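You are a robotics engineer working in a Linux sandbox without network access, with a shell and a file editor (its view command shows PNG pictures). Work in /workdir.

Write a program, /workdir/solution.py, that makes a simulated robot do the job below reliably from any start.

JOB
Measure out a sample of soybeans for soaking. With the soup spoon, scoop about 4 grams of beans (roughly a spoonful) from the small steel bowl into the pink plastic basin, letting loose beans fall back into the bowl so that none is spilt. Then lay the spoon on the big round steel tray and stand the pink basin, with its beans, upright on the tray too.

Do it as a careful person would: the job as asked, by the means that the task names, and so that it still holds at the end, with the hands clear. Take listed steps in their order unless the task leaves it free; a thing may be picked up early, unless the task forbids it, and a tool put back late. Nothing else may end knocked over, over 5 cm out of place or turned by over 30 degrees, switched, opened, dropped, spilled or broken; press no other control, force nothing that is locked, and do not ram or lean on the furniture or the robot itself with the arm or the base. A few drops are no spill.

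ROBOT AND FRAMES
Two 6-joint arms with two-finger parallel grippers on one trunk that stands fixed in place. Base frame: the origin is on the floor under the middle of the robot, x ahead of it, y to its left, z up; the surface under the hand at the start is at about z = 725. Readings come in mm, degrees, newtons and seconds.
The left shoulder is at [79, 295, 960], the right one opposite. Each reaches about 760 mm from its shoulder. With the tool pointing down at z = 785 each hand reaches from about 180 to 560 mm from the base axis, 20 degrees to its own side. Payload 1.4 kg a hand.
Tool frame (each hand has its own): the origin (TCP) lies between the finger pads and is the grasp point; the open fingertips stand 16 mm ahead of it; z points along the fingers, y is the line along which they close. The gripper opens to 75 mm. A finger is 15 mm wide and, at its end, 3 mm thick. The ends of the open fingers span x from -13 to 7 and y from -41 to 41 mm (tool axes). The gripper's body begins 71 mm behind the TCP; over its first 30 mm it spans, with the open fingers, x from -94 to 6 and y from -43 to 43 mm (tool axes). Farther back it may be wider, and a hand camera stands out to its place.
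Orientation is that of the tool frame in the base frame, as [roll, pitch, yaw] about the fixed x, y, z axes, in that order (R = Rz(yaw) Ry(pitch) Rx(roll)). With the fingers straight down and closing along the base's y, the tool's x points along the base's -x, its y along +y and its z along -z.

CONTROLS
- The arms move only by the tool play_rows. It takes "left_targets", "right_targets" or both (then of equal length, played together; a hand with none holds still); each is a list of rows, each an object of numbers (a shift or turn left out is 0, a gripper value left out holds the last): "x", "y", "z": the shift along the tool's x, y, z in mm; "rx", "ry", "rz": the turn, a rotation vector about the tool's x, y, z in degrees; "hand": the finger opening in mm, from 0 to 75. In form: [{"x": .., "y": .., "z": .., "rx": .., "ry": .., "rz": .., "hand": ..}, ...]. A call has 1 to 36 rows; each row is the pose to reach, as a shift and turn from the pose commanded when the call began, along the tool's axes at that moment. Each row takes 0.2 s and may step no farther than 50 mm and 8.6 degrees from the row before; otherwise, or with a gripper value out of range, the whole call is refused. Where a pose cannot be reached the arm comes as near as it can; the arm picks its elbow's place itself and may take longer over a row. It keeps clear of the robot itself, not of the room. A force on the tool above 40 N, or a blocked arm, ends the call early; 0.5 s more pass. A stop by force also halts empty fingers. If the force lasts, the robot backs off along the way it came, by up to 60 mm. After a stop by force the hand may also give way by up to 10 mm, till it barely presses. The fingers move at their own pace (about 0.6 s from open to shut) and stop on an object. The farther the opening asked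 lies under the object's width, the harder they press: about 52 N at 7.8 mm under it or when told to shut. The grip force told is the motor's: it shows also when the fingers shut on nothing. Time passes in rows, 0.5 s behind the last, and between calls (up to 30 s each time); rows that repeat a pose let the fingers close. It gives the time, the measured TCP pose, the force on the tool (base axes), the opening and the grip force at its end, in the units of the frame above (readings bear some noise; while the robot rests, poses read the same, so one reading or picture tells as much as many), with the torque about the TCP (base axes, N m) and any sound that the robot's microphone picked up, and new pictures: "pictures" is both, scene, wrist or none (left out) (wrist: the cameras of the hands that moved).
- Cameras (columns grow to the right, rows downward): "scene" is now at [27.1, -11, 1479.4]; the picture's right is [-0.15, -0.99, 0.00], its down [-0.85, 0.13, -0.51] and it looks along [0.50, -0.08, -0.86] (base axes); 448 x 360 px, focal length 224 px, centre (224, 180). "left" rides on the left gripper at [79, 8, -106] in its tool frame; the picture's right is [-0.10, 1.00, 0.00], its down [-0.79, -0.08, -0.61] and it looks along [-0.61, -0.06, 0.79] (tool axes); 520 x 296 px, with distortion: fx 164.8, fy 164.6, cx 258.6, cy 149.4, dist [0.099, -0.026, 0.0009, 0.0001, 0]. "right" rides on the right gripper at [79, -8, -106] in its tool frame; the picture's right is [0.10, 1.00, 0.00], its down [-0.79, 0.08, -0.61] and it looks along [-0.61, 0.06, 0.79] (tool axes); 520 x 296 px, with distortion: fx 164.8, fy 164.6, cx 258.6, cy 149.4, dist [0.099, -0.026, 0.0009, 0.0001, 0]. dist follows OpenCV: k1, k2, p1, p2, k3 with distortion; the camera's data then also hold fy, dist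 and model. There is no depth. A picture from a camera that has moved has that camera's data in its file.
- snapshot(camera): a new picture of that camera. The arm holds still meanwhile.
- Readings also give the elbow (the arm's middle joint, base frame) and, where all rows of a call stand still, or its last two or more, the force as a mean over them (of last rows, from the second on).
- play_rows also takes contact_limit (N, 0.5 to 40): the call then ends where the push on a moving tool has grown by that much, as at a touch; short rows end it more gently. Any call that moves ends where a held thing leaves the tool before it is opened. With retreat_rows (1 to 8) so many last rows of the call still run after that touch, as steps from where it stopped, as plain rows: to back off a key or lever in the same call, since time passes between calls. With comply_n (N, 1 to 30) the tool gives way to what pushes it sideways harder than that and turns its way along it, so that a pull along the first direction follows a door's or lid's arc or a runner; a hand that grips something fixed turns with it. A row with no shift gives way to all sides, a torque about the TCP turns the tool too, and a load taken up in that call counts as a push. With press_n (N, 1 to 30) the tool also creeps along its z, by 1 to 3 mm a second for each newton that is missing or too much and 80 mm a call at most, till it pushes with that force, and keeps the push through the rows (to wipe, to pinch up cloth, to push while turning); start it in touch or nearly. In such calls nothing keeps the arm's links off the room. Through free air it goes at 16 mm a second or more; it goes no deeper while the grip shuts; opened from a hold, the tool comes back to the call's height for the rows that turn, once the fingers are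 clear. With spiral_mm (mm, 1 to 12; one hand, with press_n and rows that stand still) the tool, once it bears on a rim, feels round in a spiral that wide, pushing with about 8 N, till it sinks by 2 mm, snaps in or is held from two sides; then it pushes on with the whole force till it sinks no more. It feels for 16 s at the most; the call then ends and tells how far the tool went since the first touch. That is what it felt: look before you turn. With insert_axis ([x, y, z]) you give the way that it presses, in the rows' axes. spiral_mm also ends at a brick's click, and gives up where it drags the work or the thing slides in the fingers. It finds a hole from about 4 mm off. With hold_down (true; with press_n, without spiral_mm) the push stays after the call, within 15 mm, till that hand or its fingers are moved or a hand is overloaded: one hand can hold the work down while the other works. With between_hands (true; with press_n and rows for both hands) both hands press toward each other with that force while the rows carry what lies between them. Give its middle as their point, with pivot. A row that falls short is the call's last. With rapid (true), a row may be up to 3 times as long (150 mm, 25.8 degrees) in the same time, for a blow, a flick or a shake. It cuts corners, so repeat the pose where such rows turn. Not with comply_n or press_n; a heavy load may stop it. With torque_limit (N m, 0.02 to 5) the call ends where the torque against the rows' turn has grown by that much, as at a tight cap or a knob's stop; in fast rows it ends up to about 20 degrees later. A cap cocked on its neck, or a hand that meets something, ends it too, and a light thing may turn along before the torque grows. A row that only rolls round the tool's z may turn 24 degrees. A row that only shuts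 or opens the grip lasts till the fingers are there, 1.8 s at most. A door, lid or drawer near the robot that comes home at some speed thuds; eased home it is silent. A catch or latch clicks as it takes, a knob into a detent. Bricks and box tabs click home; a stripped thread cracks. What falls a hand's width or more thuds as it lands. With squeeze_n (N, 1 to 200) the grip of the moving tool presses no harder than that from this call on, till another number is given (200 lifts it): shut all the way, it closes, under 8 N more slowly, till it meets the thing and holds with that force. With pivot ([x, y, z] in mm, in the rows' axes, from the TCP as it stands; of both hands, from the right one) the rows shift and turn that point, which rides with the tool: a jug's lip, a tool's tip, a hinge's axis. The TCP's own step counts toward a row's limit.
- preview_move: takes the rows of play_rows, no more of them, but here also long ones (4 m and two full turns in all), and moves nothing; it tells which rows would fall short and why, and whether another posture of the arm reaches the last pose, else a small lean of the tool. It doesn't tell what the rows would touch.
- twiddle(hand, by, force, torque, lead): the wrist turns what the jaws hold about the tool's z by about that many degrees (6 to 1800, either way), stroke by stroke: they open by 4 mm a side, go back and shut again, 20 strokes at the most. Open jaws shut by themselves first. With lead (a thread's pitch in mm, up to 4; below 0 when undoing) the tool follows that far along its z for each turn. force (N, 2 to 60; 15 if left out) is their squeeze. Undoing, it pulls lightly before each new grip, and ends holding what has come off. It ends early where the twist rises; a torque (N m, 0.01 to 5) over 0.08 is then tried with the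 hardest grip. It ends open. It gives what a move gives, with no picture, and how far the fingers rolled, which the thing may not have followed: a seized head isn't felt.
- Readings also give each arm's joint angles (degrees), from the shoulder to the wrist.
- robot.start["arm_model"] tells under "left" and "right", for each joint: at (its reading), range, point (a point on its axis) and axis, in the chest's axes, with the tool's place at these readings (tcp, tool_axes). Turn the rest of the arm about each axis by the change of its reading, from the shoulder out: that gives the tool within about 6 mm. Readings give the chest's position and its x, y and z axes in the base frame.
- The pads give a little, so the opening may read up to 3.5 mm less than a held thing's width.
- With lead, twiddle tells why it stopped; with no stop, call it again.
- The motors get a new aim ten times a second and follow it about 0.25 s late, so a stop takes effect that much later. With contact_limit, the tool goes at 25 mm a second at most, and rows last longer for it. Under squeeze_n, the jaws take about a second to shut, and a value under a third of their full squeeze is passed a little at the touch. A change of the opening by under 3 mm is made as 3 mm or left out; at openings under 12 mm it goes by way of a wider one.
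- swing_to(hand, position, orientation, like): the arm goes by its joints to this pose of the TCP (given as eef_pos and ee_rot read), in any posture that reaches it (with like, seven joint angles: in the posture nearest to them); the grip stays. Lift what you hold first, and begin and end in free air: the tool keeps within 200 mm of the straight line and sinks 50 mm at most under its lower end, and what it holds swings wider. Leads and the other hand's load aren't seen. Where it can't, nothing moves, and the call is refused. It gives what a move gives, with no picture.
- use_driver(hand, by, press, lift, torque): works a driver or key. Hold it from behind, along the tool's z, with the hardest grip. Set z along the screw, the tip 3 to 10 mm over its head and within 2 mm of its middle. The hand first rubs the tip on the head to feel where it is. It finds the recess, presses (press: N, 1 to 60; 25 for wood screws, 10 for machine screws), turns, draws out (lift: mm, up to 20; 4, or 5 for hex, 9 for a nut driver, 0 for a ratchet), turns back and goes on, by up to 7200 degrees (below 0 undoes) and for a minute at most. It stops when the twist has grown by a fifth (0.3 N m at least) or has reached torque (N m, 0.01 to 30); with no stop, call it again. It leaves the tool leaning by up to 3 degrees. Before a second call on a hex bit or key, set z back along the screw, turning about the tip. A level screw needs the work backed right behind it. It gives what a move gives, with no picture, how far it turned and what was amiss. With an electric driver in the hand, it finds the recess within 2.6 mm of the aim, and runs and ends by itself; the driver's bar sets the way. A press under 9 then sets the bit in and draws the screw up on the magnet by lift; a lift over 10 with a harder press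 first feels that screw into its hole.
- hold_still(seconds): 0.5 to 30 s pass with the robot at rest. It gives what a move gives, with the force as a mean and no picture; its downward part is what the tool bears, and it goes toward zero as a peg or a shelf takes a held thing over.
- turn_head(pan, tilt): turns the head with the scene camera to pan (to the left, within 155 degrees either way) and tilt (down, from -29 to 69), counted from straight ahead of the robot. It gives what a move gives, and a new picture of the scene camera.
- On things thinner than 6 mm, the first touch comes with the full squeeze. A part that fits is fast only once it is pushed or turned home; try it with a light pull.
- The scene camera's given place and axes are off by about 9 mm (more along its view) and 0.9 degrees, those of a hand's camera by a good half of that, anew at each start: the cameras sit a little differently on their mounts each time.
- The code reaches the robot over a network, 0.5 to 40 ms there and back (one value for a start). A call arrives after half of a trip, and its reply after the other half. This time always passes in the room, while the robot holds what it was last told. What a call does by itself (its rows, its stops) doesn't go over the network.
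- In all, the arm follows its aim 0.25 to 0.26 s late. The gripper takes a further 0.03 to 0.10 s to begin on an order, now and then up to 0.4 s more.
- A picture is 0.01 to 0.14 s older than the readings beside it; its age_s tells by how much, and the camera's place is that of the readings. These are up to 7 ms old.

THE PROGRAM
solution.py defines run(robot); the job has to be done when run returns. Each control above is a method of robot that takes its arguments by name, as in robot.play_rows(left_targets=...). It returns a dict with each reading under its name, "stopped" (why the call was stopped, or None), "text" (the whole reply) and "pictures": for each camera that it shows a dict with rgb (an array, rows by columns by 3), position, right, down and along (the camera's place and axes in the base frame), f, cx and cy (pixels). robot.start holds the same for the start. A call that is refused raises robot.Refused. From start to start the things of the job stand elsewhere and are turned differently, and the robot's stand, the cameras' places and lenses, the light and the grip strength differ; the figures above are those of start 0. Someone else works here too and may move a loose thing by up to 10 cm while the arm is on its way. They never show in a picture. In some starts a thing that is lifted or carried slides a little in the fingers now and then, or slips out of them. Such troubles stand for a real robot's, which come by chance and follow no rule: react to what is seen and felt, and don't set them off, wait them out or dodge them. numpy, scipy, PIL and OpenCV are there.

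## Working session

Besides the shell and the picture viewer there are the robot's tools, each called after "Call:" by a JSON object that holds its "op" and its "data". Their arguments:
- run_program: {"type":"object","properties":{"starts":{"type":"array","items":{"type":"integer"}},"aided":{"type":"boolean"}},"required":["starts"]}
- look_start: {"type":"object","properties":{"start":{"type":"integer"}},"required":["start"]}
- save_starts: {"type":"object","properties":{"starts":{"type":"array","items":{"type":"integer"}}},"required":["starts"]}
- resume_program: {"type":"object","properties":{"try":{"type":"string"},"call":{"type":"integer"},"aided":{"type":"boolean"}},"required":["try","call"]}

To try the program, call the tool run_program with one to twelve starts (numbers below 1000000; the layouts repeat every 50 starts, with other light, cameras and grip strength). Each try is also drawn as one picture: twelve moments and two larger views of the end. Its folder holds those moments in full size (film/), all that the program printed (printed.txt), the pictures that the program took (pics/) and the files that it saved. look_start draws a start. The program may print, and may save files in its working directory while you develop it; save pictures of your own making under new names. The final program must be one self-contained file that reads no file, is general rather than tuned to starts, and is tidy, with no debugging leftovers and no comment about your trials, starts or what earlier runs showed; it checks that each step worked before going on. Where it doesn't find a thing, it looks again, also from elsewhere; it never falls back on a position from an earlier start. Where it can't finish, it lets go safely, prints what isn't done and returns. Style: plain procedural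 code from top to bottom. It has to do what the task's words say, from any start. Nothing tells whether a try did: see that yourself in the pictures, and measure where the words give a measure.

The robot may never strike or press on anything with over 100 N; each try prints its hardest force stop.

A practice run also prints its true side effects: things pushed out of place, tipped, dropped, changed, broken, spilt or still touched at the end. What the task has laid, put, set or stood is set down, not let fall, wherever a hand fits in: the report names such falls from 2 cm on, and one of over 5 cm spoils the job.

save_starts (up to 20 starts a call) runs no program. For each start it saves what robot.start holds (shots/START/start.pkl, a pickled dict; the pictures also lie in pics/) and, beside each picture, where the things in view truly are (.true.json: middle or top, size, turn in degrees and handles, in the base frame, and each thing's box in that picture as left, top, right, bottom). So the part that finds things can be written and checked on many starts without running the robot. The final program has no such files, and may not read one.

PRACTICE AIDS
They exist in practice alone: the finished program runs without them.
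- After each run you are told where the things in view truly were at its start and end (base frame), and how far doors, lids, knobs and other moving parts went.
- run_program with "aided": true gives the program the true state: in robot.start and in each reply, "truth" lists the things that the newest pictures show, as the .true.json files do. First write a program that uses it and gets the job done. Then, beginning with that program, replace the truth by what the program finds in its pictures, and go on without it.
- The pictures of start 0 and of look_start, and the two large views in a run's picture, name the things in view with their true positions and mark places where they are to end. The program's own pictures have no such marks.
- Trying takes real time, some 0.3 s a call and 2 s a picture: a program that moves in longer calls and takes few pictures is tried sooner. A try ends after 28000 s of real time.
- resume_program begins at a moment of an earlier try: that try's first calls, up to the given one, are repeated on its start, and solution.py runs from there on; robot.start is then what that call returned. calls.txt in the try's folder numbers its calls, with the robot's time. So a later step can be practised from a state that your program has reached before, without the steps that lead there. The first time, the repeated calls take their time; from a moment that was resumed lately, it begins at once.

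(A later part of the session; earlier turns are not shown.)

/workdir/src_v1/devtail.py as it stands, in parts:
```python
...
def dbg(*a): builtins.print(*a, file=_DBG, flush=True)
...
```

Call:
{"op": "run_program", "data": {"starts": [106,109,115,125,129,146,148,114,101,133,138,142], "aided": true}}

```text
start 106: the program ran to its end; ended at 76 s after 91 calls; force stops 0; side effects: none; picture: runs/027_start106/film.png
truly, at the start (base frame, mm): soup spoon middle [392.0, 126.0, 731.0], turned -85.0 degrees; steel bowl middle [520.0, 0.0, 755.0], turned 90.0 degrees; plastic basin middle [557.0, 275.0, 751.0], turned 164.0 degrees; round tray middle [460.0, -228.0, 735.0], turned 90.0 degrees
truly, at the end (base frame, mm): soup spoon middle [392.0, 126.0, 731.0], turned -85.0 degrees; steel bowl middle [520.0, 0.0, 755.0], turned 90.0 degrees; plastic basin middle [557.0, 275.0, 751.0], turned 164.0 degrees; round tray middle [460.0, -228.0, 735.0], turned 90.0 degrees; tea cup middle [501.0, -669.0, 781.0], turned 90.0 degrees
Not done: measuring out the beans, laying the spoon on the tray, standing the basin on the tray, checking the tray (the spoon cannot be taken for scooping).

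start 109: the program ran to its end; ended at 317 s after 167 calls; force stops 0; side effects: none; picture: runs/027_start109/film.png
truly, at the start (base frame, mm): soup spoon middle [339.0, 129.0, 731.0], turned -10.0 degrees; steel bowl middle [494.0, 45.0, 755.0], turned -18.0 degrees; plastic basin middle [674.0, 188.0, 751.0], turned 156.0 degrees; round tray middle [460.0, -228.0, 735.0], turned 90.0 degrees
truly, at the end (base frame, mm): soup spoon middle [490.0, -159.0, 735.0], turned 106.0 degrees; steel bowl middle [494.0, 45.0, 755.0], turned -18.0 degrees; plastic basin middle [422.0, -257.0, 755.0], turned 120.0 degrees; round tray middle [460.0, -228.0, 735.0], turned 90.0 degrees; tea cup middle [501.0, -669.0, 781.0], turned 90.0 degrees
Done: the beans are in the basin, and the spoon and the basin are on the tray.

start 115: the program ran to its end; ended at 1053 s after 534 calls; force stops 0; side effects: none; picture: runs/027_start115/film.png
truly, at the start (base frame, mm): soup spoon middle [350.0, 280.0, 731.0], turned 125.0 degrees; steel bowl middle [520.0, 50.0, 755.0], turned 90.0 degrees; plastic basin middle [693.0, 205.0, 751.0], turned 59.0 degrees; round tray middle [460.0, -178.0, 735.0], turned 90.0 degrees
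truly, at the end (base frame, mm): soup spoon middle [487.0, -147.0, 735.0], turned 102.0 degrees; steel bowl middle [520.0, 50.0, 755.0], turned 90.0 degrees; plastic basin middle [408.0, -230.0, 755.0], turned 18.0 degrees; round tray middle [460.0, -178.0, 735.0], turned 90.0 degrees; tea cup middle [502.0, -619.0, 781.0], turned 90.0 degrees; tea cup middle [508.0, -695.0, 781.0], turned 90.0 degrees
Done: the beans are in the basin, and the spoon and the basin are on the tray.

start 125: the program ran to its end; ended at 176 s after 114 calls; force stops 0; side effects: none; picture: runs/027_start125/film.png
truly, at the start (base frame, mm): soup spoon middle [243.0, 232.0, 731.0], turned 160.0 degrees; steel bowl middle [420.0, 50.0, 755.0], turned 90.0 degrees; plastic basin middle [410.0, 239.0, 751.0], turned 158.0 degrees; round tray middle [360.0, -178.0, 735.0], turned 90.0 degrees
truly, at the end (base frame, mm): soup spoon middle [399.0, -158.0, 735.0], turned 94.0 degrees; steel bowl middle [420.0, 50.0, 755.0], turned 90.0 degrees; plastic basin middle [300.0, -231.0, 755.0], turned 93.0 degrees; round tray middle [360.0, -178.0, 735.0], turned 90.0 degrees; tea cup middle [401.0, -619.0, 781.0], turned 90.0 degrees; tea cup middle [408.0, -695.0, 781.0], turned 90.0 degrees; tea tray middle [515.0, -550.0, 742.0], turned 87.0 degrees; tea cup middle [472.0, -698.0, 781.0], turned 90.0 degrees; teapot lid middle [568.0, -666.0, 888.0], turned -120.0 degrees; teapot middle [569.0, -663.0, 818.0], turned -120.0 degrees
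Done: the beans are in the basin, and the spoon and the basin are on the tray.

start 129: the program ran to its end; ended at 81 s after 59 calls; force stops 0; side effects: something was spilt; picture: runs/027_start129/film.png
truly, at the start (base frame, mm): soup spoon middle [315.0, 158.0, 731.0], turned 72.0 degrees; steel bowl middle [520.0, 0.0, 755.0], turned 90.0 degrees; plastic basin middle [672.0, 177.0, 751.0], turned -100.0 degrees; round tray middle [460.0, -228.0, 735.0], turned 90.0 degrees
truly, at the end (base frame, mm): soup spoon middle [415.0, 98.0, 731.0], turned -14.0 degrees; steel bowl middle [520.0, 0.0, 755.0], turned 90.0 degrees; plastic basin middle [672.0, 177.0, 751.0], turned -100.0 degrees; round tray middle [460.0, -228.0, 735.0], turned 90.0 degrees; tea cup middle [502.0, -669.0, 781.0], turned 90.0 degrees
Not done: measuring out the beans, laying the spoon on the tray, standing the basin on the tray, checking the tray (the spoon cannot be tipped over the basin).

start 146: the program ran to its end; ended at 1045 s after 511 calls; force stops 0; side effects: none; picture: runs/027_start146/film.png
truly, at the start (base frame, mm): soup spoon middle [347.0, 213.0, 731.0], turned 101.0 degrees; steel bowl middle [428.0, 36.0, 755.0], turned 170.0 degrees; plastic basin middle [673.0, 155.0, 751.0], turned -97.0 degrees; round tray middle [460.0, -228.0, 735.0], turned 90.0 degrees
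truly, at the end (base frame, mm): soup spoon middle [519.0, 149.0, 731.0], turned -7.0 degrees; steel bowl middle [432.0, 39.0, 755.0], turned 171.0 degrees; plastic basin middle [673.0, 155.0, 751.0], turned -97.0 degrees; round tray middle [460.0, -228.0, 735.0], turned 90.0 degrees; tea cup middle [501.0, -669.0, 781.0], turned 90.0 degrees
Not done: laying the spoon on the tray, standing the basin on the tray, checking the tray (the tray is out of reach).

start 148: the program ran to its end; ended at 225 s after 146 calls; force stops 0; side effects: none; picture: runs/027_start148/film.png
truly, at the start (base frame, mm): soup spoon middle [299.0, 202.0, 731.0], turned -91.0 degrees; steel bowl middle [470.0, 0.0, 755.0], turned 90.0 degrees; plastic basin middle [501.0, 226.0, 751.0], turned 24.0 degrees; round tray middle [410.0, -228.0, 735.0], turned 90.0 degrees
truly, at the end (base frame, mm): soup spoon middle [456.0, -187.0, 735.0], turned 94.0 degrees; steel bowl middle [470.0, 0.0, 755.0], turned 90.0 degrees; plastic basin middle [346.0, -259.0, 755.0], turned -17.0 degrees; round tray middle [410.0, -227.0, 735.0], turned 90.0 degrees; tea cup middle [451.0, -669.0, 781.0], turned 90.0 degrees; tea cup middle [458.0, -745.0, 781.0], turned 90.0 degrees; tea tray middle [565.0, -600.0, 742.0], turned 87.0 degrees
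Done: the beans are in the basin, and the spoon and the basin are on the tray.

start 114: the program ran to its end; ended at 173 s after 103 calls; force stops 0; side effects: none; picture: runs/027_start114/film.png
truly, at the start (base frame, mm): soup spoon middle [340.0, 294.0, 731.0], turned -21.0 degrees; steel bowl middle [420.0, 0.0, 755.0], turned 90.0 degrees; plastic basin middle [515.0, 163.0, 751.0], turned 167.0 degrees; round tray middle [360.0, -228.0, 735.0], turned 90.0 degrees
truly, at the end (base frame, mm): soup spoon middle [381.0, -194.0, 735.0], turned 93.0 degrees; steel bowl middle [420.0, 0.0, 755.0], turned 90.0 degrees; plastic basin middle [304.0, -282.0, 755.0], turned 105.0 degrees; round tray middle [360.0, -228.0, 735.0], turned 90.0 degrees; tea cup middle [401.0, -669.0, 781.0], turned 90.0 degrees; tea tray middle [515.0, -600.0, 742.0], turned 87.0 degrees; tea cup middle [408.0, -745.0, 781.0], turned 90.0 degrees
Done: the beans are in the basin, and the spoon and the basin are on the tray.

start 101: the program ran to its end; ended at 216 s after 132 calls; force stops 0; side effects: none; picture: runs/027_start101/film.png
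truly, at the start (base frame, mm): soup spoon middle [280.0, 233.0, 731.0], turned 42.0 degrees; steel bowl middle [465.0, 87.0, 755.0], turned -178.0 degrees; plastic basin middle [481.0, 276.0, 751.0], turned -53.0 degrees; round tray middle [360.0, -178.0, 735.0], turned 90.0 degrees
truly, at the end (base frame, mm): soup spoon middle [386.0, -143.0, 735.0], turned 99.0 degrees; steel bowl middle [465.0, 87.0, 755.0], turned -178.0 degrees; plastic basin middle [364.0, -236.0, 755.0], turned -103.0 degrees; round tray middle [360.0, -178.0, 735.0], turned 90.0 degrees; tea cup middle [401.0, -619.0, 781.0], turned 90.0 degrees; tea cup middle [408.0, -695.0, 781.0], turned 90.0 degrees; tea tray middle [515.0, -550.0, 742.0], turned 87.0 degrees; tea cup middle [472.0, -698.0, 781.0], turned 90.0 degrees; teapot lid middle [568.0, -666.0, 888.0], turned -120.0 degrees; teapot middle [569.0, -663.0, 818.0], turned -120.0 degrees
Done: the beans are in the basin, and the spoon and the basin are on the tray.

start 133: the program ran to its end; ended at 1045 s after 523 calls; force stops 0; side effects: none; picture: runs/027_start133/film.png
truly, at the start (base frame, mm): soup spoon middle [371.0, 143.0, 731.0], turned 47.0 degrees; steel bowl middle [583.0, 70.0, 755.0], turned -175.0 degrees; plastic basin middle [529.0, 337.0, 751.0], turned 160.0 degrees; round tray middle [460.0, -178.0, 735.0], turned 90.0 degrees
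truly, at the end (base frame, mm): soup spoon middle [498.0, -128.0, 735.0], turned 102.0 degrees; steel bowl middle [584.0, 72.0, 755.0], turned -174.0 degrees; plastic basin middle [423.0, -229.0, 755.0], turned 107.0 degrees; round tray middle [460.0, -177.0, 735.0], turned 90.0 degrees; tea cup middle [502.0, -619.0, 781.0], turned 90.0 degrees; tea cup middle [508.0, -695.0, 781.0], turned 90.0 degrees
Done: the beans are in the basin, and the spoon and the basin are on the tray.

start 138: the program ran to its end; ended at 806 s after 395 calls; force stops 1, the hardest at 40 N; side effects: none; picture: runs/027_start138/film.png
truly, at the start (base frame, mm): soup spoon middle [324.0, 277.0, 731.0], turned 62.0 degrees; steel bowl middle [470.0, 100.0, 755.0], turned 90.0 degrees; plastic basin middle [525.0, 280.0, 751.0], turned 78.0 degrees; round tray middle [410.0, -128.0, 735.0], turned 90.0 degrees
truly, at the end (base frame, mm): soup spoon middle [446.0, -98.0, 735.0], turned 106.0 degrees; steel bowl middle [470.0, 100.0, 755.0], turned 90.0 degrees; plastic basin middle [397.0, -194.0, 755.0], turned 34.0 degrees; round tray middle [410.0, -127.0, 735.0], turned 90.0 degrees; tea cup middle [452.0, -569.0, 781.0], turned 90.0 degrees; tea cup middle [458.0, -645.0, 781.0], turned 90.0 degrees; tea cup middle [523.0, -648.0, 781.0], turned 90.0 degrees; tea tray middle [565.0, -500.0, 742.0], turned 87.0 degrees; teapot lid middle [618.0, -616.0, 888.0], turned -120.0 degrees
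Done: the beans are in the basin, and the spoon and the basin are on the tray.

start 142: the program ran to its end; ended at 189 s after 117 calls; force stops 0; side effects: none; picture: runs/027_start142/film.png
truly, at the start (base frame, mm): soup spoon middle [316.0, 173.0, 731.0], turned -86.0 degrees; steel bowl middle [470.0, 50.0, 755.0], turned 90.0 degrees; plastic basin middle [624.0, 184.0, 751.0], turned 178.0 degrees; round tray middle [410.0, -178.0, 735.0], turned 90.0 degrees
truly, at the end (base frame, mm): soup spoon middle [447.0, -148.0, 735.0], turned 102.0 degrees; steel bowl middle [470.0, 50.0, 755.0], turned 90.0 degrees; plastic basin middle [389.0, -238.0, 755.0], turned 139.0 degrees; round tray middle [410.0, -178.0, 735.0], turned 90.0 degrees; tea cup middle [452.0, -619.0, 781.0], turned 90.0 degrees; tea cup middle [458.0, -695.0, 781.0], turned 90.0 degrees; tea tray middle [565.0, -550.0, 742.0], turned 87.0 degrees; tea cup middle [523.0, -698.0, 781.0], turned 90.0 degrees
Done: the beans are in the basin, and the spoon and the basin are on the tray.
```

```bash
cd /workdir; cat > dev/sum.sh <<'E'
for d in "$@"; do echo "== $d $(tail -1 $d/printed.txt | cut -c1-40)"; awk '/^\[/{t=$3} /^STROKE/{s=1} /^LOAD bowl/{printf "b%s(%s) ", $3, p} /^LOAD basin/{printf "B%s ", $3} /snapshot tip/{p=substr($3,4)} /^COUNT/{printf "[%d:%.1f] ", $2, $3} /^FINAL/{printf "FINAL %.1f ", $2} /^RECOVER/{printf "<%s> ", substr($0,9,50)} /^SPOT/{printf "relay "} /^GRIP/{printf "g "} /^PINCH/{printf "p "} /play_rows scoop/{if(s){printf "| ";s=0}} END{print ""}' $d/dbg.txt | cut -c1-900; done
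E
sh dev/sum.sh runs/027*
```

```text
== runs/027_start101 Done: the beans are in the basin, and th
g relay g | b11.6(60) b11.7(67) b10.3(74) b9.8(81) B9.4 [88:2.0] B8.0 [95:3.1] B6.2 [102:8.4] b0.7(102) FINAL 8.4 p p 
== runs/027_start106 Not done: measuring out the beans, layin
g g g g g g g g g g g g g g 
== runs/027_start109 Done: the beans are in the basin, and th
g | b15.1(60) b14.5(67) b13.5(74) b13.6(81) b13.9(88) b8.3(95) B7.6 [120:4.4] B2.0 | b16.1(60) b13.1(67) b11.0(74) b10.4(81) b10.4(88) b10.6(95) b5.5(102) B5.2 [109:4.2] B5.5 [110:5.6] B4.5 b4.9(110) FINAL 5.6 p p 
== runs/027_start114 Done: the beans are in the basin, and th
g | b15.2(60) b12.9(67) b12.6(74) b12.3(81) b12.6(88) b7.2(95) B7.0 [120:6.4] b0.0(120) FINAL 6.4 p p 
== runs/027_start115 Done: the beans are in the basin, and th
g g relay g | b15.4(60) b15.5(67) b11.5(74) b8.6(81) B9.1 [88:0.0] B8.7 [95:1.0] B7.7 [102:0.9] B7.8 [109:1.9] B6.6 [116:5.1] B2.1 [120:5.0] B2.2 | b11.2(60) b10.3(67) b12.9(74) b10.6(81) b9.5(88) b11.1(95) b3.3(102) B3.2 [120:5.1] B3.3 | b14.3(60) b12.7(67) b12.7(74) b9.1(81) b7.9(88) b8.7(95) b6.2(102) b6.4(109) b4.4(110) B4.6 [117:5.0] B4.4 [120:5.1] B4.1 | b15.0(60) b16.0(67) b15.7(74) b15.6(81) b8.7(88) b7.4(95) b4.3(102) B4.6 [109:5.1] B4.1 [116:5.1] B4.6 [120:5.0] B4.6 | b15.2(60) b14.2(67) b14.7(74) b14.5(81) b14.3(88) b10.7(95) b5.4(102) B5.3 [109:5.0] B5.5 [116:5.1] B5.5 | b17.2(60) b16.9(67) b16.9(74) b16.4(81) b7.0(88) B6.9 | b12.7(60) b10.9(67) b9.9(74) b9.6(81) b9.8(88) b9.7(95) b5.4(102) B5.4 [109:5.0] B5.2 [116:5.1] B5.0 [120:5.1] B4.9 | b17.1(60) b16.9(67) b16.5(74) b16.3(81) b16.4(88) b8.4(95) b6.3(102) B6.6 b6.4(102) FINAL 5.1 p p 
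== runs/027_start125 Done: the beans are in the basin, and th
g relay g | b14.5(60) b13.6(67) b13.7(74) b7.9(81) B7.6 [110:5.9] B2.0 b2.2(110) FINAL 5.9 p p 
== runs/027_start129 Not done: measuring out the beans, layin
g g relay g | 
== runs/027_start133 Done: the beans are in the basin, and th
g relay g | b16.6(60) b14.7(67) b13.5(74) b15.5(81) b13.3(88) b13.5(95) b13.0(102) b11.1(109) b8.5(116) B6.8 [120:3.0] B3.7 | b16.8(60) b16.5(67) b16.2(74) b11.5(81) b8.7(88) b8.6(95) b7.2(102) B6.4 [109:4.4] B4.1 [110:4.5] B4.2 | b17.5(60) b17.6(67) b17.7(74) b17.8(81) b14.9(88) b9.8(95) b10.8(102) b8.3(109) b7.7(116) b7.4(120) | b17.0(60) b16.4(67) b15.0(74) b15.2(81) b12.7(88) b12.9(95) b10.2(102) b8.8(109) b6.8(116) B6.1 | b18.0(60) b17.3(67) b16.6(74) b11.9(81) b11.7(88) b7.8(95) b8.8(102) b10.4(109) b9.1(116) b8.3(120) | b18.6(60) b18.2(67) b16.4(74) b13.5(81) b10.3(88) b10.4(95) b9.8(102) b8.9(109) b7.8(110) B7.8 | b17.3(60) b16.9(67) b16.4(74) b11.8(81) b12.0(88) b11.1(95) b10.2(102) b9.3(109) b9.6(116) b9.9(120) | b16.4(60) b17.1(67) b17.0(74) b16.9(81) b13.1(88) b12.6(95) b9.3(102) b8.7(109) B7.9 b9.1(109) FINAL 4.5 p p 
== runs/027_start138 Done: the beans are in the basin, and th
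g relay g <stopped in row 1 (left hand): the force on the too> g | b13.9(60) b13.7(67) b13.2(74) b12.6(81) b12.0(88) b11.9(95) b3.2(102) B1.9 [120:0.0] B1.7 | b10.5(60) b10.1(67) B7.7 [120:5.3] B3.1 | b15.3(60) b15.3(67) b13.6(74) b12.7(81) b12.4(88) b9.4(95) b9.4(102) b5.7(109) b5.6(116) B4.7 [120:5.1] B4.2 | b17.7(60) b16.7(67) b15.3(74) b11.7(81) b9.1(88) b8.7(95) b4.3(102) B2.8 [120:5.2] B2.9 | b14.9(60) b15.0(67) b14.9(74) b14.0(81) b14.1(88) b7.7(95) b5.9(102) B4.4 [109:5.2] B4.1 [116:5.4] B4.3 [120:5.3] B4.3 | b17.5(60) b16.2(67) b16.5(74) b16.6(81) b7.1(88) B4.9 [95:5.3] B5.0 [102:5.1] B4.8 [109:7.2] b4.4(109) FINAL 7.2 p p 
== runs/027_start142 Done: the beans are in the basin, and th
g relay g | b16.9(60) b17.8(67) b13.0(74) b13.0(81) b8.6(88) B7.6 [120:7.6] b0.0(120) FINAL 7.6 p p 
== runs/027_start146 Not done: laying the spoon on the tray, 
g g relay g | b17.2(60) b12.3(67) b12.0(74) b11.0(81) b11.2(88) b8.3(95) B8.1 [120:5.0] B1.8 | b12.0(60) b10.2(67) b8.6(74) b8.2(81) b7.6(88) b1.0(95) B0.4 [120:5.0] B0.9 | b16.5(60) b17.5(67) b16.7(74) b16.5(81) b11.2(88) b13.1(95) b10.7(102) b10.7(109) b4.9(116) B5.1 [120:4.8] B4.3 | b15.7(60) b17.0(67) b12.6(74) b12.7(81) b11.4(88) b10.8(95) b9.3(102) b7.9(109) b6.7(116) b6.5(120) B6.8 | b18.1(60) b17.1(67) b16.7(74) b13.6(81) b14.8(88) b15.7(95) b12.8(102) b5.9(109) B5.5 [116:4.8] B5.3 [120:5.0] B5.1 | b18.3(60) b18.3(67) b18.3(74) b18.3(81) b18.1(88) b8.8(95) b8.5(102) b8.8(109) b6.6(116) B6.7 | b18.7(60) b17.4(67) b17.5(74) b11.3(81) b13.0(88) b11.0(95) b10.9(102) b10.9(109) b10.8(116) b11.7(120) | b18.6(60) b17.2(67) b17.1(74) b17.3(81) b17.1(88) b15.8(95) b14.5(102) b10.9(109) b11.1(116) b11.3(120) b11.2(120) FINAL 5.0 
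== runs/027_start148 Done: the beans are in the basin, and th
g g g g relay g | b11.2(60) b10.9(67) b10.7(74) b10.7(81) b9.7(88) B10.6 [95:0.0] B9.6 [102:7.6] b3.0(102) FINAL 7.6 p p 
```

```bash
cd /workdir; ls; wc -l src/*.py; cat src/core.py
```

```text
dev
pics
runs
shots
solution.py
src
src_v1
start0
  317 src/core.py
   23 src/devtail.py
  605 src/main.py
  253 src/vision.py
 1198 total
from functools import lru_cache
from types import SimpleNamespace

import cv2
import numpy as np
from scipy import ndimage
from scipy.spatial.transform import Rotation

# Lengths are in mm and angles in degrees. A pose is a 4 x 4 matrix.
TABLE = 725.0
TRAY_FLOOR = TABLE + 4

# The round things: the rim's height and the radii of its clear edges, the outer one first.
HEIGHT = {"bowl": 60.0, "basin": 51.0, "tray": 19.0}
RADII = {"bowl": (68.0, 60.0), "basin": (77.0,), "tray": (171.0,)}
BASIN_FLOOR, BASIN_SLOPE = 49.0, 22.0

# The spoon's frame lies under its middle, x toward the dish and z up.
TIP = np.array([67.5, 0.0, 13.0])

# A bean's mass in grams and the area that it covers.
BEAN_MASS, BEAN_AREA = 0.54, 56.0
BEANS_WANTED = 4 / BEAN_MASS

# The left arm: shoulder, joint ranges less a margin, its camera in the tool's frame and each joint's lag by friction.
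SHOULDER = np.array([60.0, 300.0, 960.0])
LOWEST = np.array([-145, -85, 28, -86, 10, -116.0])
HIGHEST = np.array([170, 115, 172, 86, 170, 116.0])
CAMERA = np.array([79.0, 8.0, -106.0])
LAG = np.array([0.2, 0.65, 0.5, 0.3, 0.25, 0.25])

# What is known: the last reading, the commanded and the wanted tool pose, the round things' places, the lying
# spoon's pose, the name of what is held and the tool's pose in that thing's frame.
now = SimpleNamespace(robot=None, reading=None, command=None, aim=None, places={}, spoon=None, held=None, grip=None)


class Failed(Exception):
    """The job cannot go on."""


class Interrupted(Exception):
    """A step has to begin again: the arm met something, lost what it held or does not see what it expected."""


# ---------------------------------------------------------------- geometry

def rx(angle):
    c, s = np.cos(np.radians(angle)), np.sin(np.radians(angle))
    return np.array([[1, 0, 0], [0, c, -s], [0, s, c]])


def ry(angle):
    c, s = np.cos(np.radians(angle)), np.sin(np.radians(angle))
    return np.array([[c, 0, s], [0, 1, 0], [-s, 0, c]])


def rz(angle):
    c, s = np.cos(np.radians(angle)), np.sin(np.radians(angle))
    return np.array([[c, -s, 0], [s, c, 0], [0, 0, 1]])


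def pose(position, rotation):
    result = np.eye(4)
    result[:3, :3], result[:3, 3] = rotation, position
    return result


def upright(position, heading, z=TABLE):
    return pose([position[0], position[1], z], rz(heading))


def raised(place, height):
    return pose(place[:3, 3] + [0, 0, height], place[:3, :3])


def along_fingers(tool, distance):
    return tool @ pose([0, 0, distance], np.eye(3))


def apply(place, points):
    return np.asarray(points) @ place[:3, :3].T + place[:3, 3]


def toward(heading):
    return rz(heading)[:, 0]


def bearing(vector):
    return np.degrees(np.arctan2(vector[1], vector[0]))


def outward(point):
    """The heading from the left shoulder to a point."""
    return bearing(point - SHOULDER)


def flat_distance(a, b):
    return np.hypot(a[..., 0] - b[..., 0], a[..., 1] - b[..., 1])


def turn_between(a, b):
    return np.degrees(np.arccos(np.clip((np.sum(a[:3, :3] * b[:3, :3]) - 1) / 2, -1, 1)))


def downward(heading, tilt=0.0, lean=0.0):
    """Fingers down with the camera's side toward heading, tilted that way and leant sideways."""
    return rz(heading) @ rx(lean) @ ry(-tilt) @ np.diag([1.0, -1.0, -1.0])


def between(a, b, step, turn):
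    """Poses along the straight way from a to b, without a."""
    vector = Rotation.from_matrix(a[:3, :3].T @ b[:3, :3]).as_rotvec()
    count = int(np.ceil(max(np.linalg.norm(b[:3, 3] - a[:3, 3]) / step, turn_between(a, b) / turn, 1)))
    return [pose(a[:3, 3] + (b[:3, 3] - a[:3, 3]) * part,
                 a[:3, :3] @ Rotation.from_rotvec(vector * part).as_matrix())
            for part in np.arange(1, count + 1) / count]


def ring(radius, z, count=24, stretch=1.0, phase=0.0):
    """Points of a level circle, or of an ellipse stretched along x."""
    angles = np.arange(count) * 2 * np.pi / count + phase
    return np.c_[stretch * radius * np.cos(angles), radius * np.sin(angles), np.full(count, z)]


def dish_ring(grow=0.0, count=24, phase=0.0):
    """The rim of the spoon's dish, in the spoon's frame."""
    return ring(19.8 + grow, 13, count, (26 + grow) / (19.8 + grow), phase) + [41.5, 0, 0]


def skin(name):
    """Points on the outside of a thing, in its own frame."""
    if name == "spoon":
        return np.concatenate([dish_ring(0, 8), [(41.5, 0, 0), (0, 0, 10), (-35, 0, 10), (-67.5, 0, 10)]])
    return np.concatenate([ring(RADII[name][0], HEIGHT[name]), ring(RADII[name][0] - 25, 0)])


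# ---------------------------------------------------------------- the left arm

def tool_at(joints):
    swing, shoulder, elbow, wrist, side, roll = joints
    point = ([20, 0, 0] + 264 * ry(shoulder)[:, 2] + 252.2 * ry(shoulder + elbow - 13.77)[:, 2]
             + 74 * ry(shoulder + elbow + wrist)[:, 2])
    rotation = rz(-swing) @ ry(shoulder + elbow + wrist) @ rx(90 - side) @ rz(-roll)
    return pose(SHOULDER + rz(-swing) @ point + rotation @ [44, 0, 166.5], rotation)


def joints_for(tool):
    """The joint angles that put the tool there, or None."""
    centre = apply(tool, [-44, 0, -166.5]) - SHOULDER
    swing = -bearing(centre)
    axes, centre = rz(swing) @ tool[:3, :3], rz(swing) @ centre
    pitch = np.degrees(np.arctan2(axes[0, 2], axes[2, 2])) % 360
    out, _, up = centre - [20, 0, 0] - 74 * ry(pitch)[:, 2]
    cosine = (out ** 2 + up ** 2 - 264 ** 2 - 252.2 ** 2) / (2 * 264 * 252.2)
    if abs(cosine) > 1:
        return None
    shoulder = bearing([up, out]) - bearing([264 + 252.2 * cosine, 252.2 * np.sqrt(1 - cosine ** 2)])
    elbow = np.degrees(np.arccos(cosine)) + 13.77
    joints = np.array([swing, shoulder, elbow, pitch - shoulder - elbow,
                       np.degrees(np.arccos(np.clip(-axes[1, 2], -1, 1))), bearing(ry(pitch)[:, 0] @ axes)])
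    return joints if (joints > LOWEST).all() and (joints < HIGHEST).all() else None


def reachable(tools):
    return all(joints_for(tool) is not None for tool in tools)


@lru_cache(maxsize=None)
def hand_points(opening):
    """Points on the skin of the fingers, the gripper, the wrist and the camera, in the tool's frame."""
    points = []
    for z, back, thick in ((16, -10, 3), (0, -26, 8), (-18, -48, 15), (-35, -72, 24), (-52, -96, 32), (-85, -96, 32)):
        for x in np.linspace(back, 6, 2 + int(-back / 25)):
            points += [(x, side * (opening / 2 + out), z) for side in (-1, 1) for out in (0, thick)]
    for angle in range(0, 360, 45):
        points += [[-44, 0, z] + 45 * toward(angle) for z in (-120, -170, -215)]
        points += [[90, 8, -120] + 22 * turn @ toward(angle) for turn in (np.eye(3), rx(90))]
    return np.array(points + [(20, 8, -120), (50, 8, -120)], float)


def clearance(points, ignore=()):
    """How near the points come to the round things, the table and the robot's base plate."""
    points = np.reshape(points, (-1, 3))
    gaps = [np.maximum(points[:, 0] - 166, points[:, 2] - 850)]
    if "table" not in ignore:
        gaps.append(points[:, 2] - TABLE)
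    for name, centre in now.places.items():
        if name not in ignore and name != now.held:
            out = flat_distance(points, centre) - RADII[name][0]
            out = np.abs(out + 10) - 10 if name == "tray" else out
            up = points[:, 2] - TABLE - HEIGHT[name]
            gaps.append(np.where((out > 0) & (up > 0), np.hypot(out, up), np.maximum(out, up)))
    return np.min(gaps)


def room(tools, opening, ignore=()):
    """The hand's least clearance at these poses; very negative where one is out of reach."""
    if not reachable(tools):
        return -1000.0
    return clearance([apply(tool, hand_points(opening)) for tool in tools], ignore)


# ---------------------------------------------------------------- moving

def read_tool():
    reading = now.reading
    return pose(reading["left_eef_pos"], Rotation.from_euler("xyz", reading["left_ee_rot"], degrees=True).as_matrix())


def read_joints():
    return np.delete(now.reading["left_joint angles"], 2)


def read_opening():
    return round(now.reading["left_grip_width"])


def play(commands, opening=None):
    """Sends poses as rows. After an early end the arm's command is taken to be where it stands."""
    for first in range(0, len(commands), 36):
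        rows = []
        for command in commands[first:first + 36]:
            change = np.linalg.inv(now.command) @ command
            numbers = [*change[:3, 3], *Rotation.from_matrix(change[:3, :3]).as_rotvec(degrees=True)]
            rows.append(dict(zip(("x", "y", "z", "rx", "ry", "rz"), map(float, numbers))))
            if opening is not None:
                rows[-1]["hand"] = float(opening)
        now.reading = now.robot.play_rows(left_targets=rows)
        now.command = command
        if now.reading["stopped"]:
            now.command = now.aim = read_tool()
            raise Interrupted(now.reading["stopped"])


def follow(way, opening=None):
    """Runs through a list of joint angles, leading each joint by its lag."""
    commands, last, lead = [], read_joints(), np.zeros(6)
    for joints in way:
        lead = np.where(np.abs(joints - last) > 0.05, np.sign(joints - last) * LAG, lead)
        commands += between(commands[-1] if commands else now.command, tool_at(joints + lead), 48, 8.4)
        last = joints
    now.aim = tool_at(way[-1])
    play(commands, opening)
    dbg("   want", now.aim[:3, 3], "off", read_tool()[:3, 3] - now.aim[:3, 3])


def joint_way(stops, step=38.0, turn=7.0):
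    """Evenly spaced joint angles through a list of postures, without the first."""
    way = []
    for start, goal in zip(stops, stops[1:]):
        tools = [tool_at(joints) for joints in np.linspace(start, goal, 9)]
        count = 8 * max(max(np.linalg.norm(a[:3, 3] - b[:3, 3]) / step, turn_between(a, b) / turn)
                        for a, b in zip(tools, tools[1:]))
        way += list(np.linspace(start, goal, int(count) + 2)[1:])
    return way


def glide(tools, step=20.0, turn=4.0):
    """Moves the tool in straight lines through the given poses."""
    way = [joints_for(tool) for a, b in zip([now.aim] + tools, tools) for tool in between(a, b, step, turn)]
    if way[-1] is None:
        raise Interrupted("a pose is out of reach")
    follow([joints for joints in way if joints is not None])


def rise(height):
    """Moves the tool straight up, as far as the arm reaches."""
    tools = [raised(now.aim, up) for up in np.linspace(0, height, 6)[1:]]
    tools = [tool for tool in tools if reachable([tool])]
    if tools:
        glide(tools[-1:])


def travel(goal, opening=None):
    """Moves the tool to a pose through free air, in an arc as high as the things on the way ask for."""
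    start, end = read_joints(), joints_for(goal)
    if end is None:
        raise Interrupted("a pose is out of reach")
    points = hand_points(max(read_opening(), opening or 0))
    if now.held:
        points = np.concatenate([points, apply(np.linalg.inv(now.grip), skin(now.held))])
    ends = [apply(tool_at(joints), points) for joints in (start, end)]
    spare = [clearance(skin_at_end) - 4 for skin_at_end in ends]
    options = []
    for lift in (0, 5, 10, 16, 24, 34):
        up = np.array([0, -lift, 0, 0, 0, 0])
        way = joint_way([start, start + up, end + up, end] if lift else [start, end])
        worst = 0
        for joints in way:
            here = apply(tool_at(joints), points)
            away = [np.linalg.norm(here - skin_at_end, axis=1).mean() for skin_at_end in ends]
            worst = min(worst, clearance(here) - min(35, *(gap + 0.2 * far for gap, far in zip(spare, away))))
        options.append((worst, way))
        if worst == 0:
            break
    follow(max(options, key=lambda option: option[0])[1], opening)


def touch_down(tool):
    """Lowers the tool to a pose, and on till it or what it holds bears on the ground."""
    for depth in range(-6, 30, 7):
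        glide([raised(tool, -depth)], step=7)
        if read_tool()[2, 3] - now.aim[2, 3] > 4:
            return
    raise Interrupted("the hand finds no ground")


def set_fingers(opening):
    play([now.command] * 3, opening)
    return now.reading["left_grip_width"]


def let_go(opening):
    now.held = None
    set_fingers(opening)
```

```bash
cd /workdir; sed -n 1,420p src/main.py
```

```text
# ---------------------------------------------------------------- finding the things

def parking_pose():
    return pose([250, 480, 960], downward(215, 10))


def park():
    """Takes both arms out of the head camera's way."""
    for hand, tool in (("right", pose([230, -450, 1000], downward(150))), ("left", parking_pose())):
        now.reading = now.robot.swing_to(
            hand=hand, position=tool[:3, 3].tolist(),
            orientation=Rotation.from_matrix(tool[:3, :3]).as_euler("xyz", degrees=True).tolist())
    now.command = now.aim = parking_pose()


def viewing_pose(point, *rotations):
    """A tool pose from which the hand's camera sees the ground about a point, or None.

    It has one of the given rotations if the arm can do that, else the one with the steepest view.
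    """
    point = np.array([point[0], point[1], TABLE + 10])
    others = [downward(outward(point) + turn, tilt, lean) for turn in range(70, 291, 20)
              for tilt in (30, 15, 0, -20, -40) for lean in (0, -15, 15, -30, 30)]
    for rotation in list(rotations) + sorted(others, key=lambda rotation: (rotation @ ([20, 0, 125] - CAMERA))[2]):
        for distance in (125, 160):
            tool = pose(point - rotation @ [20, 0, distance], rotation)
            if room([tool], 34) > 25:
                return tool
    return None


def search_views():
    """One picture of the table after another: from the head, turned this way and that, then from the hand."""
    tag("survey")
    for head in (None, (15, 58), (-15, 66), (0, 60)):
        travel(parking_pose())
        if head:
            now.robot.turn_head(pan=head[0], tilt=head[1])
        yield look("scene")
    for spot in (now.places.get("tray", (360, -120)), (420, 80), (520, 230), (360, 300)):
        tool = viewing_pose(spot)
        if tool is not None:
            travel(tool)
            yield look("left")


def survey():
    """Finds the tray, the bowl and the basin."""
    missing = ["tray", "bowl", "basin"]
    for view in search_views():
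        for name in list(missing):
            centre = find_round(view, name)
            if centre is not None:
                now.places[name] = centre
                missing.remove(name)
        if not missing:
            return
    raise Failed("cannot find the " + " and the ".join(missing))


def approach(name, go):
    """Calls go(), which takes the hand to a round thing, till the thing is seen where it was expected."""
    for _ in range(4):
        expected = now.places[name]
        go()
        tag("at " + name)
        view, found = inspect()
        if name not in found:
            raise Interrupted(f"the {name} is not seen")
        if flat_distance(now.places[name], expected) < 35:
            return view
    raise Interrupted(f"the {name} does not stay in place")


# ---------------------------------------------------------------- the spoon

def handle_grip(along, side, tilt):
    """The tool's pose on the spoon's handle, with the fingertips down on the ground."""
    rotation = downward(side, tilt)
    return pose([along, 0, -(hand_points(11) @ rotation.T)[:, 2].min()], rotation)


def grasp_room(spoon, grip):
    return room([raised(spoon @ grip, height) for height in (-10, 30, 80)], 34, ["table"])


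def scooping_grip():
    return handle_grip(-25, 0, 30)


def choose_grip(spoon):
    """The scooping grip where there is room for it, else the grip with the most room."""
    if grasp_room(spoon, scooping_grip()) > 12:
        return scooping_grip()
    grips = [handle_grip(along, side, tilt)
             for tilt in (0, 10, -10, 20, -20) for along in (-10, -30) for side in (0, 180)]
    turned = [spoon @ upright([0, 0], turn, 0) for turn in (-4, 4)]
    return max(grips, key=lambda grip: min(30, *(grasp_room(place, grip) for place in turned)))


def sight_spoon():
    """Looks for the lying spoon from above its supposed place and tells whether it is seen thereabouts."""
    for _ in range(4):
        expected = now.spoon[:3, 3]
        tool = viewing_pose(expected, (now.spoon @ choose_grip(now.spoon))[:3, :3])
        if tool is None:
            break
        tag("hover")
        travel(tool, opening=34)
        view = inspect()[0]
        spoon = find_spoon(view, expected)
        now.spoon = confirm_spoon(view) if spoon is None else spoon
        if now.spoon is None:
            break
        if flat_distance(now.spoon[:3, 3], expected) < 40:
            return True
    now.spoon = None
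    return False


def locate_spoon():
    """Sees the lying spoon from above: at its last known place, or else wherever a search shows it."""
    if now.spoon is not None and sight_spoon():
        return
    for view in search_views():
        now.spoon = find_spoon(view)
        if now.spoon is not None and sight_spoon():
            return
    raise Failed("cannot find the spoon")


def pick_spoon():
    """One try at picking the spoon up. It leaves the hand empty if the spoon lies otherwise than thought."""
    locate_spoon()
    grip = choose_grip(now.spoon)
    dbg("GRIP", grip[:3, 3], bearing(grip[:3, 0]), grasp_room(now.spoon, grip))
    if grasp_room(now.spoon, grip) < 0:
        raise Failed("there is no room to take the spoon")
    tag("near")
    travel(raised(now.spoon @ grip, 80))
    glide([raised(now.spoon @ grip, 24)])
    spoon = confirm_spoon(inspect()[0])
    if spoon is None or grasp_room(spoon, grip) < min(grasp_room(now.spoon, grip), 10) - 8:
        rise(70)
        return
    now.spoon = spoon
    tag("grasp")
    glide([raised(spoon @ grip, 20)])
    touch_down(spoon @ grip)
    if not 7 < set_fingers(0) < 15:
        set_fingers(34)
        rise(90)
        return
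    now.held, now.grip, now.spoon = "spoon", grip, None
    rise(90)
    tag("lifted")
    inspect()


def put_spoon(spot):
    """Lays the spoon down at a pose under the hand and lets go."""
    tag("lay")
    glide([raised(spot @ now.grip, 60), raised(spot @ now.grip, 20)])
    touch_down(spot @ now.grip)
    now.spoon = spot
    let_go(30)
    rise(80)


def turning_spot():
    """A free place among the things where the held spoon can be laid down and then taken with the scooping grip."""
    here = now.aim @ np.linalg.inv(now.grip)
    nearest = now.places["tray"][0] - 150
    leftmost = max(now.places["basin"][1] + 80, here[1, 3] + 40)
    spots = [upright((x, y), heading) for x in range(240, 620, 25) for y in range(0, 440, 25)
             for heading in range(0, 360, 15)]
    spots.sort(key=lambda spot: flat_distance(spot[:3, 3], here[:3, 3]) + 0.3 * turn_between(spot, here))
    shape, scooping = skin("spoon"), scooping_grip()
    for margin in (30, 16):
        for spot in spots:
            points = apply(spot, shape)
            if (points[:, 0].min() > nearest and points[:, 1].max() < leftmost
                    and clearance(points, ["table"]) > margin and grasp_room(spot, now.grip) > margin - 6
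                    and all(grasp_room(spot @ upright([0, 0], turn, 0), scooping) > margin for turn in (-12, 12))):
                return spot
    raise Failed("there is no free place to turn the spoon")


def take_spoon():
    """Gets the spoon into the scooping grip, laying it down and taking it anew where it cannot be taken so."""
    for _ in range(14):
        if not now.held:
            pick_spoon()
        elif turn_between(now.grip, scooping_grip()) < 18 and -52 < now.grip[0, 3] < -8:
            return
        else:
            spot = turning_spot()
            dbg("SPOT", spot[:3, 3], bearing(spot[:3, 0]))
            travel(raised(spot @ now.grip, 80))
            put_spoon(spot)
    raise Failed("the spoon cannot be taken for scooping")


# ---------------------------------------------------------------- the beans

def spoon_over(centre, turn, lean, ahead, height, pitch):
    """The tool's pose with the spoon's tip ahead of and above centre, its heading turned from straight outward."""
    heading = outward(centre) + turn
    rotation = rz(heading) @ rx(lean) @ ry(pitch)
    return pose(centre + [0, 0, height] + ahead * toward(heading) - rotation @ TIP, rotation) @ now.grip


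def scooping_stroke():
    """Tool poses from above the bowl down through the beans and up again, leant as little as the reach allows."""
    stroke = [(35, 85, 15), (-22, 45, 55), (-10, 25, 55), (16, 23, 46), (29, 27, 33), (31, 44, 25), (24, 58, 22)]
    centre = now.places["bowl"]
    for lean in range(0, -45, -5):
        for turn in range(64, 150, 3):
            if all(room([spoon_over(centre + shift * toward(outward(centre)), turn + spare, lean, *step)
                         for step in stroke], 11, ["bowl"]) > 10 for shift, spare in ((10, -3), (10, 3), (-10, -3))):
                dbg("STROKE", turn, lean)
                return [spoon_over(centre, turn, lean, *step) for step in stroke]
    raise Failed("the bowl is out of reach")


def tipping_way(name):
    """The smoothest way to tip the spoon over the middle of the bowl or the basin, as steeply as the arm can.

    Gives rows of pitch, turn, lean and the six joint angles. The first row is above the rim, the others within it.
    """
    routes, costs = [[]], np.zeros(1)
    for pitch in [20, *range(30, 121, 10)]:
        rows = []
        for turn in range(60, 181, 5):
            for lean in range(0, -45, -10):
                ahead, height = (30, 32) if pitch == 20 else (0, -5)
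                tool = spoon_over(now.places[name], turn, lean, ahead, HEIGHT[name] + height, pitch)
                if room([tool], 11) > 9:
                    rows.append([pitch, turn, lean, *joints_for(tool)])
        longer = []
        for row in np.array(rows):
            steps = np.array([np.sum((route[-1] - row)[3:] ** 2) if route else 0 for route in routes])
            best = np.argmin(costs + steps)
            if steps[best] < 40 ** 2:
                longer.append((costs[best] + steps[best] + (4 if pitch == 20 else 1) * row[2] ** 2, routes[best] + [row]))
        if not longer:
            break
        costs, routes = np.array([cost for cost, _ in longer]), [route for _, route in longer]
    way = np.array(routes[np.argmin(costs)])
    dbg("WAY", name, way[:, :3].astype(int).tolist() if len(way) else None)
    if len(way) < 6:
        raise Failed(f"the spoon cannot be tipped over the {name}")
    return way


def tip(way, pitch):
    """Tips the spoon along a tipping way to a pitch, waits for the beans to fall and comes back above the rim."""
    last = np.array([np.interp(pitch, way[:, 0], column) for column in way.T])
    stops = [row[3:] for row in way if row[0] < last[0]] + [last[3:]]
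    follow(joint_way([read_joints()] + stops, 25, 5.5) + stops[-1:] * 2)
    tag(f"tip{int(last[0])}"); look("left")
    follow(joint_way(stops[::-1]))
    return last[0]


def carry_to(tool):
    """Moves the spoon gently, without tipping it."""
    glide([tool], step=16, turn=4)


def hold_over(name):
    """Takes the spoon to above the bowl or the basin and gives the number of beans in it."""
    load = beans_in_spoon(approach(name, lambda: carry_to(tool_at(tipping_way(name)[0, 3:]))))
    dbg("LOAD", name, f"{load:.1f}")
    return load


def scoop(deeper):
    """Takes a spoonful and leans it sideways, farther than on the way to the basin, so that loose beans fall back."""
    approach("bowl", lambda: travel(scooping_stroke()[0]))
    stroke = scooping_stroke()
    tag("scoop")
    glide(stroke[1:2])
    glide([raised(tool, -deeper) for tool in stroke[2:]], step=7, turn=3.5)
    way = tipping_way("bowl")
    lean = min(tipping_way("basin")[0, 2], way[0, 2]) - 10
    glide([tool_at(way[1, 3:])], step=12)
    sideways = spoon_over(now.places["bowl"], way[1, 1], lean, 0, HEIGHT["bowl"], 35)
    if room([sideways], 11) > 5:
        glide([sideways])


def shed(most):
    """Tips the spoonful over the bowl, more steeply each time, till at most so many beans are left.

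    Gives the last pitch, or None if that leaves no beans or too many.
    """
    way, pitch = tipping_way("bowl")[1:], 53
    while pitch < way[-1, 0]:
        pitch = tip(way, pitch + 7)
        load = hold_over("bowl")
        if load <= most:
            return pitch if load > 0.6 else None
        way = tipping_way("bowl")
    return None


def counting_pose(side_first):
    """A tool pose beside the basin from which the hand's camera sees all its floor past the spoon."""
    centre = now.places["basin"]
    here = outward(centre)
    options = []
    for turn in range(50, 181, 5):
        for lean in (0, -10, -20):
            for side in (-1, 1):
                rotation = rz(here + turn) @ rx(lean) @ ry(20)
                spoon = pose(centre - rotation @ [45, 100 * side, -80], rotation)
                tool = spoon @ now.grip
                slant = flat_distance(apply(tool, CAMERA), centre)
                if slant < 150 and room([tool], 11) > 12 and clearance(apply(spoon, skin("spoon"))) > 12:
                    options.append((turn_between(tool, now.aim) - lean + max(0, slant - 115) + 100 * (side != side_first), tool))
    if not options:
        raise Failed("the basin's floor cannot be seen")
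    return min(options, key=lambda option: option[0])[1]


def count_beans():
    """The number of beans in the basin."""
    for side in (-1, -1, 1):
        count = beans_in_basin(approach("basin", lambda: carry_to(counting_pose(side))))
        dbg("COVER", count)
        if count is not None:
            return count
    raise Interrupted("the basin's floor is hidden")


def pour(pitch, count):
    """Tips the spoon over the basin from a pitch on, by steps if it holds more than is wanted. Gives the new count."""
    while count < BEANS_WANTED - 1:
        spare = count + hold_over("basin") - BEANS_WANTED
        way = tipping_way("basin")
        if pitch >= way[-1, 0] or spare > 1 + BEANS_WANTED - count:
            break
        pitch = tip(way, pitch + (7 if spare > 1 else 60))
        count = count_beans()
        dbg("COUNT", pitch, count)
    return count


def measure_out():
    """Spoons beans into the basin till the count is right, and tips the rest back into the bowl."""
    take_spoon()
    travel(counting_pose(-1))
    count = count_beans()
    for attempt in range(8):
        if count > BEANS_WANTED - 1.9:
            break
        take_spoon()
        scoop(min(2 * attempt, 6))
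        pitch = shed(BEANS_WANTED + 2.5 + attempt / 2 - count)
        if pitch is not None:
            count = pour(pitch, count)
    if hold_over("bowl") > 0.5:
        tip(tipping_way("bowl"), 120)
    dbg("FINAL", count)
    if abs(count - BEANS_WANTED) > 3:
        print(f"Not done as asked: the basin holds about {count * BEAN_MASS:.1f} g of beans.")


# ---------------------------------------------------------------- the tray

def basin_spots(spoon):
    """The best places on the tray for the basin beside a spoon at this pose, and the most room that it has there."""
    tray = now.places["tray"]
    spots = tray + np.concatenate([ring(radius, 0, 18) for radius in (0, 20, 40, 60, 75)])
    off_centre, fingers = flat_distance(spots, tray), spots - 75 * toward(outward(tray))
    gaps = [flat_distance(points[:, None], apply(spoon, skin("spoon"))).min(1) for points in (spots, fingers)]
    rooms = np.minimum.reduce([gaps[0] - BASIN_FLOOR - 10, gaps[1] - 15, 100 - off_centre,
                               135 - flat_distance(fingers, tray), 680 - flat_distance(spots, SHOULDER)])
    best = [k for k in np.argsort(0.05 * off_centre - np.minimum(rooms, 35)) if rooms[k] >= min(rooms.max(), 14)]
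    return spots[best], rooms.max()


def spoon_spot():
    """A pose for the held spoon on the tray, with the most room for the hand, the spoon and the basin."""
    tray, best, best_room = now.places["tray"], None, -10
    for lean in (0, -10):
        for centre in tray + np.concatenate([ring(radius, 0, 18) for radius in (50, 70, 90)]):
            for turn in range(60, 301, 12):
                spot = pose([*centre[:2], TRAY_FLOOR], rz(outward(centre) + turn) @ rx(lean))
                least = min(25 + lean, grasp_room(spot, now.grip) + 10)
                if least > best_room:
                    least = min(least, clearance(apply(spot, skin("spoon")), ["table"]), basin_spots(spot)[1])
                if least > best_room:
                    best, best_room = spot, least
    dbg("TRAYSPOT", None if best is None else np.r_[best[:3, 3] - tray, bearing(best[:3, 0])], best_room)
    if best is None:
        raise Failed("the tray is out of reach")
    return best


def spoon_on_tray():
    return now.spoon is not None and flat_distance(apply(now.spoon, skin("spoon")), now.places["tray"]).max() < 165


def lay_spoon():
    """Lays the spoon on the tray."""
    for _ in range(8):
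        if spoon_on_tray():
            return
        if now.held:
            approach("tray", lambda: travel(raised(spoon_spot() @ now.grip, 80)))
            put_spoon(spoon_spot())
            locate_spoon()
        else:
            pick_spoon()
    raise Failed("the spoon does not stay on the tray")


def wall_grip(side, tilt):
```

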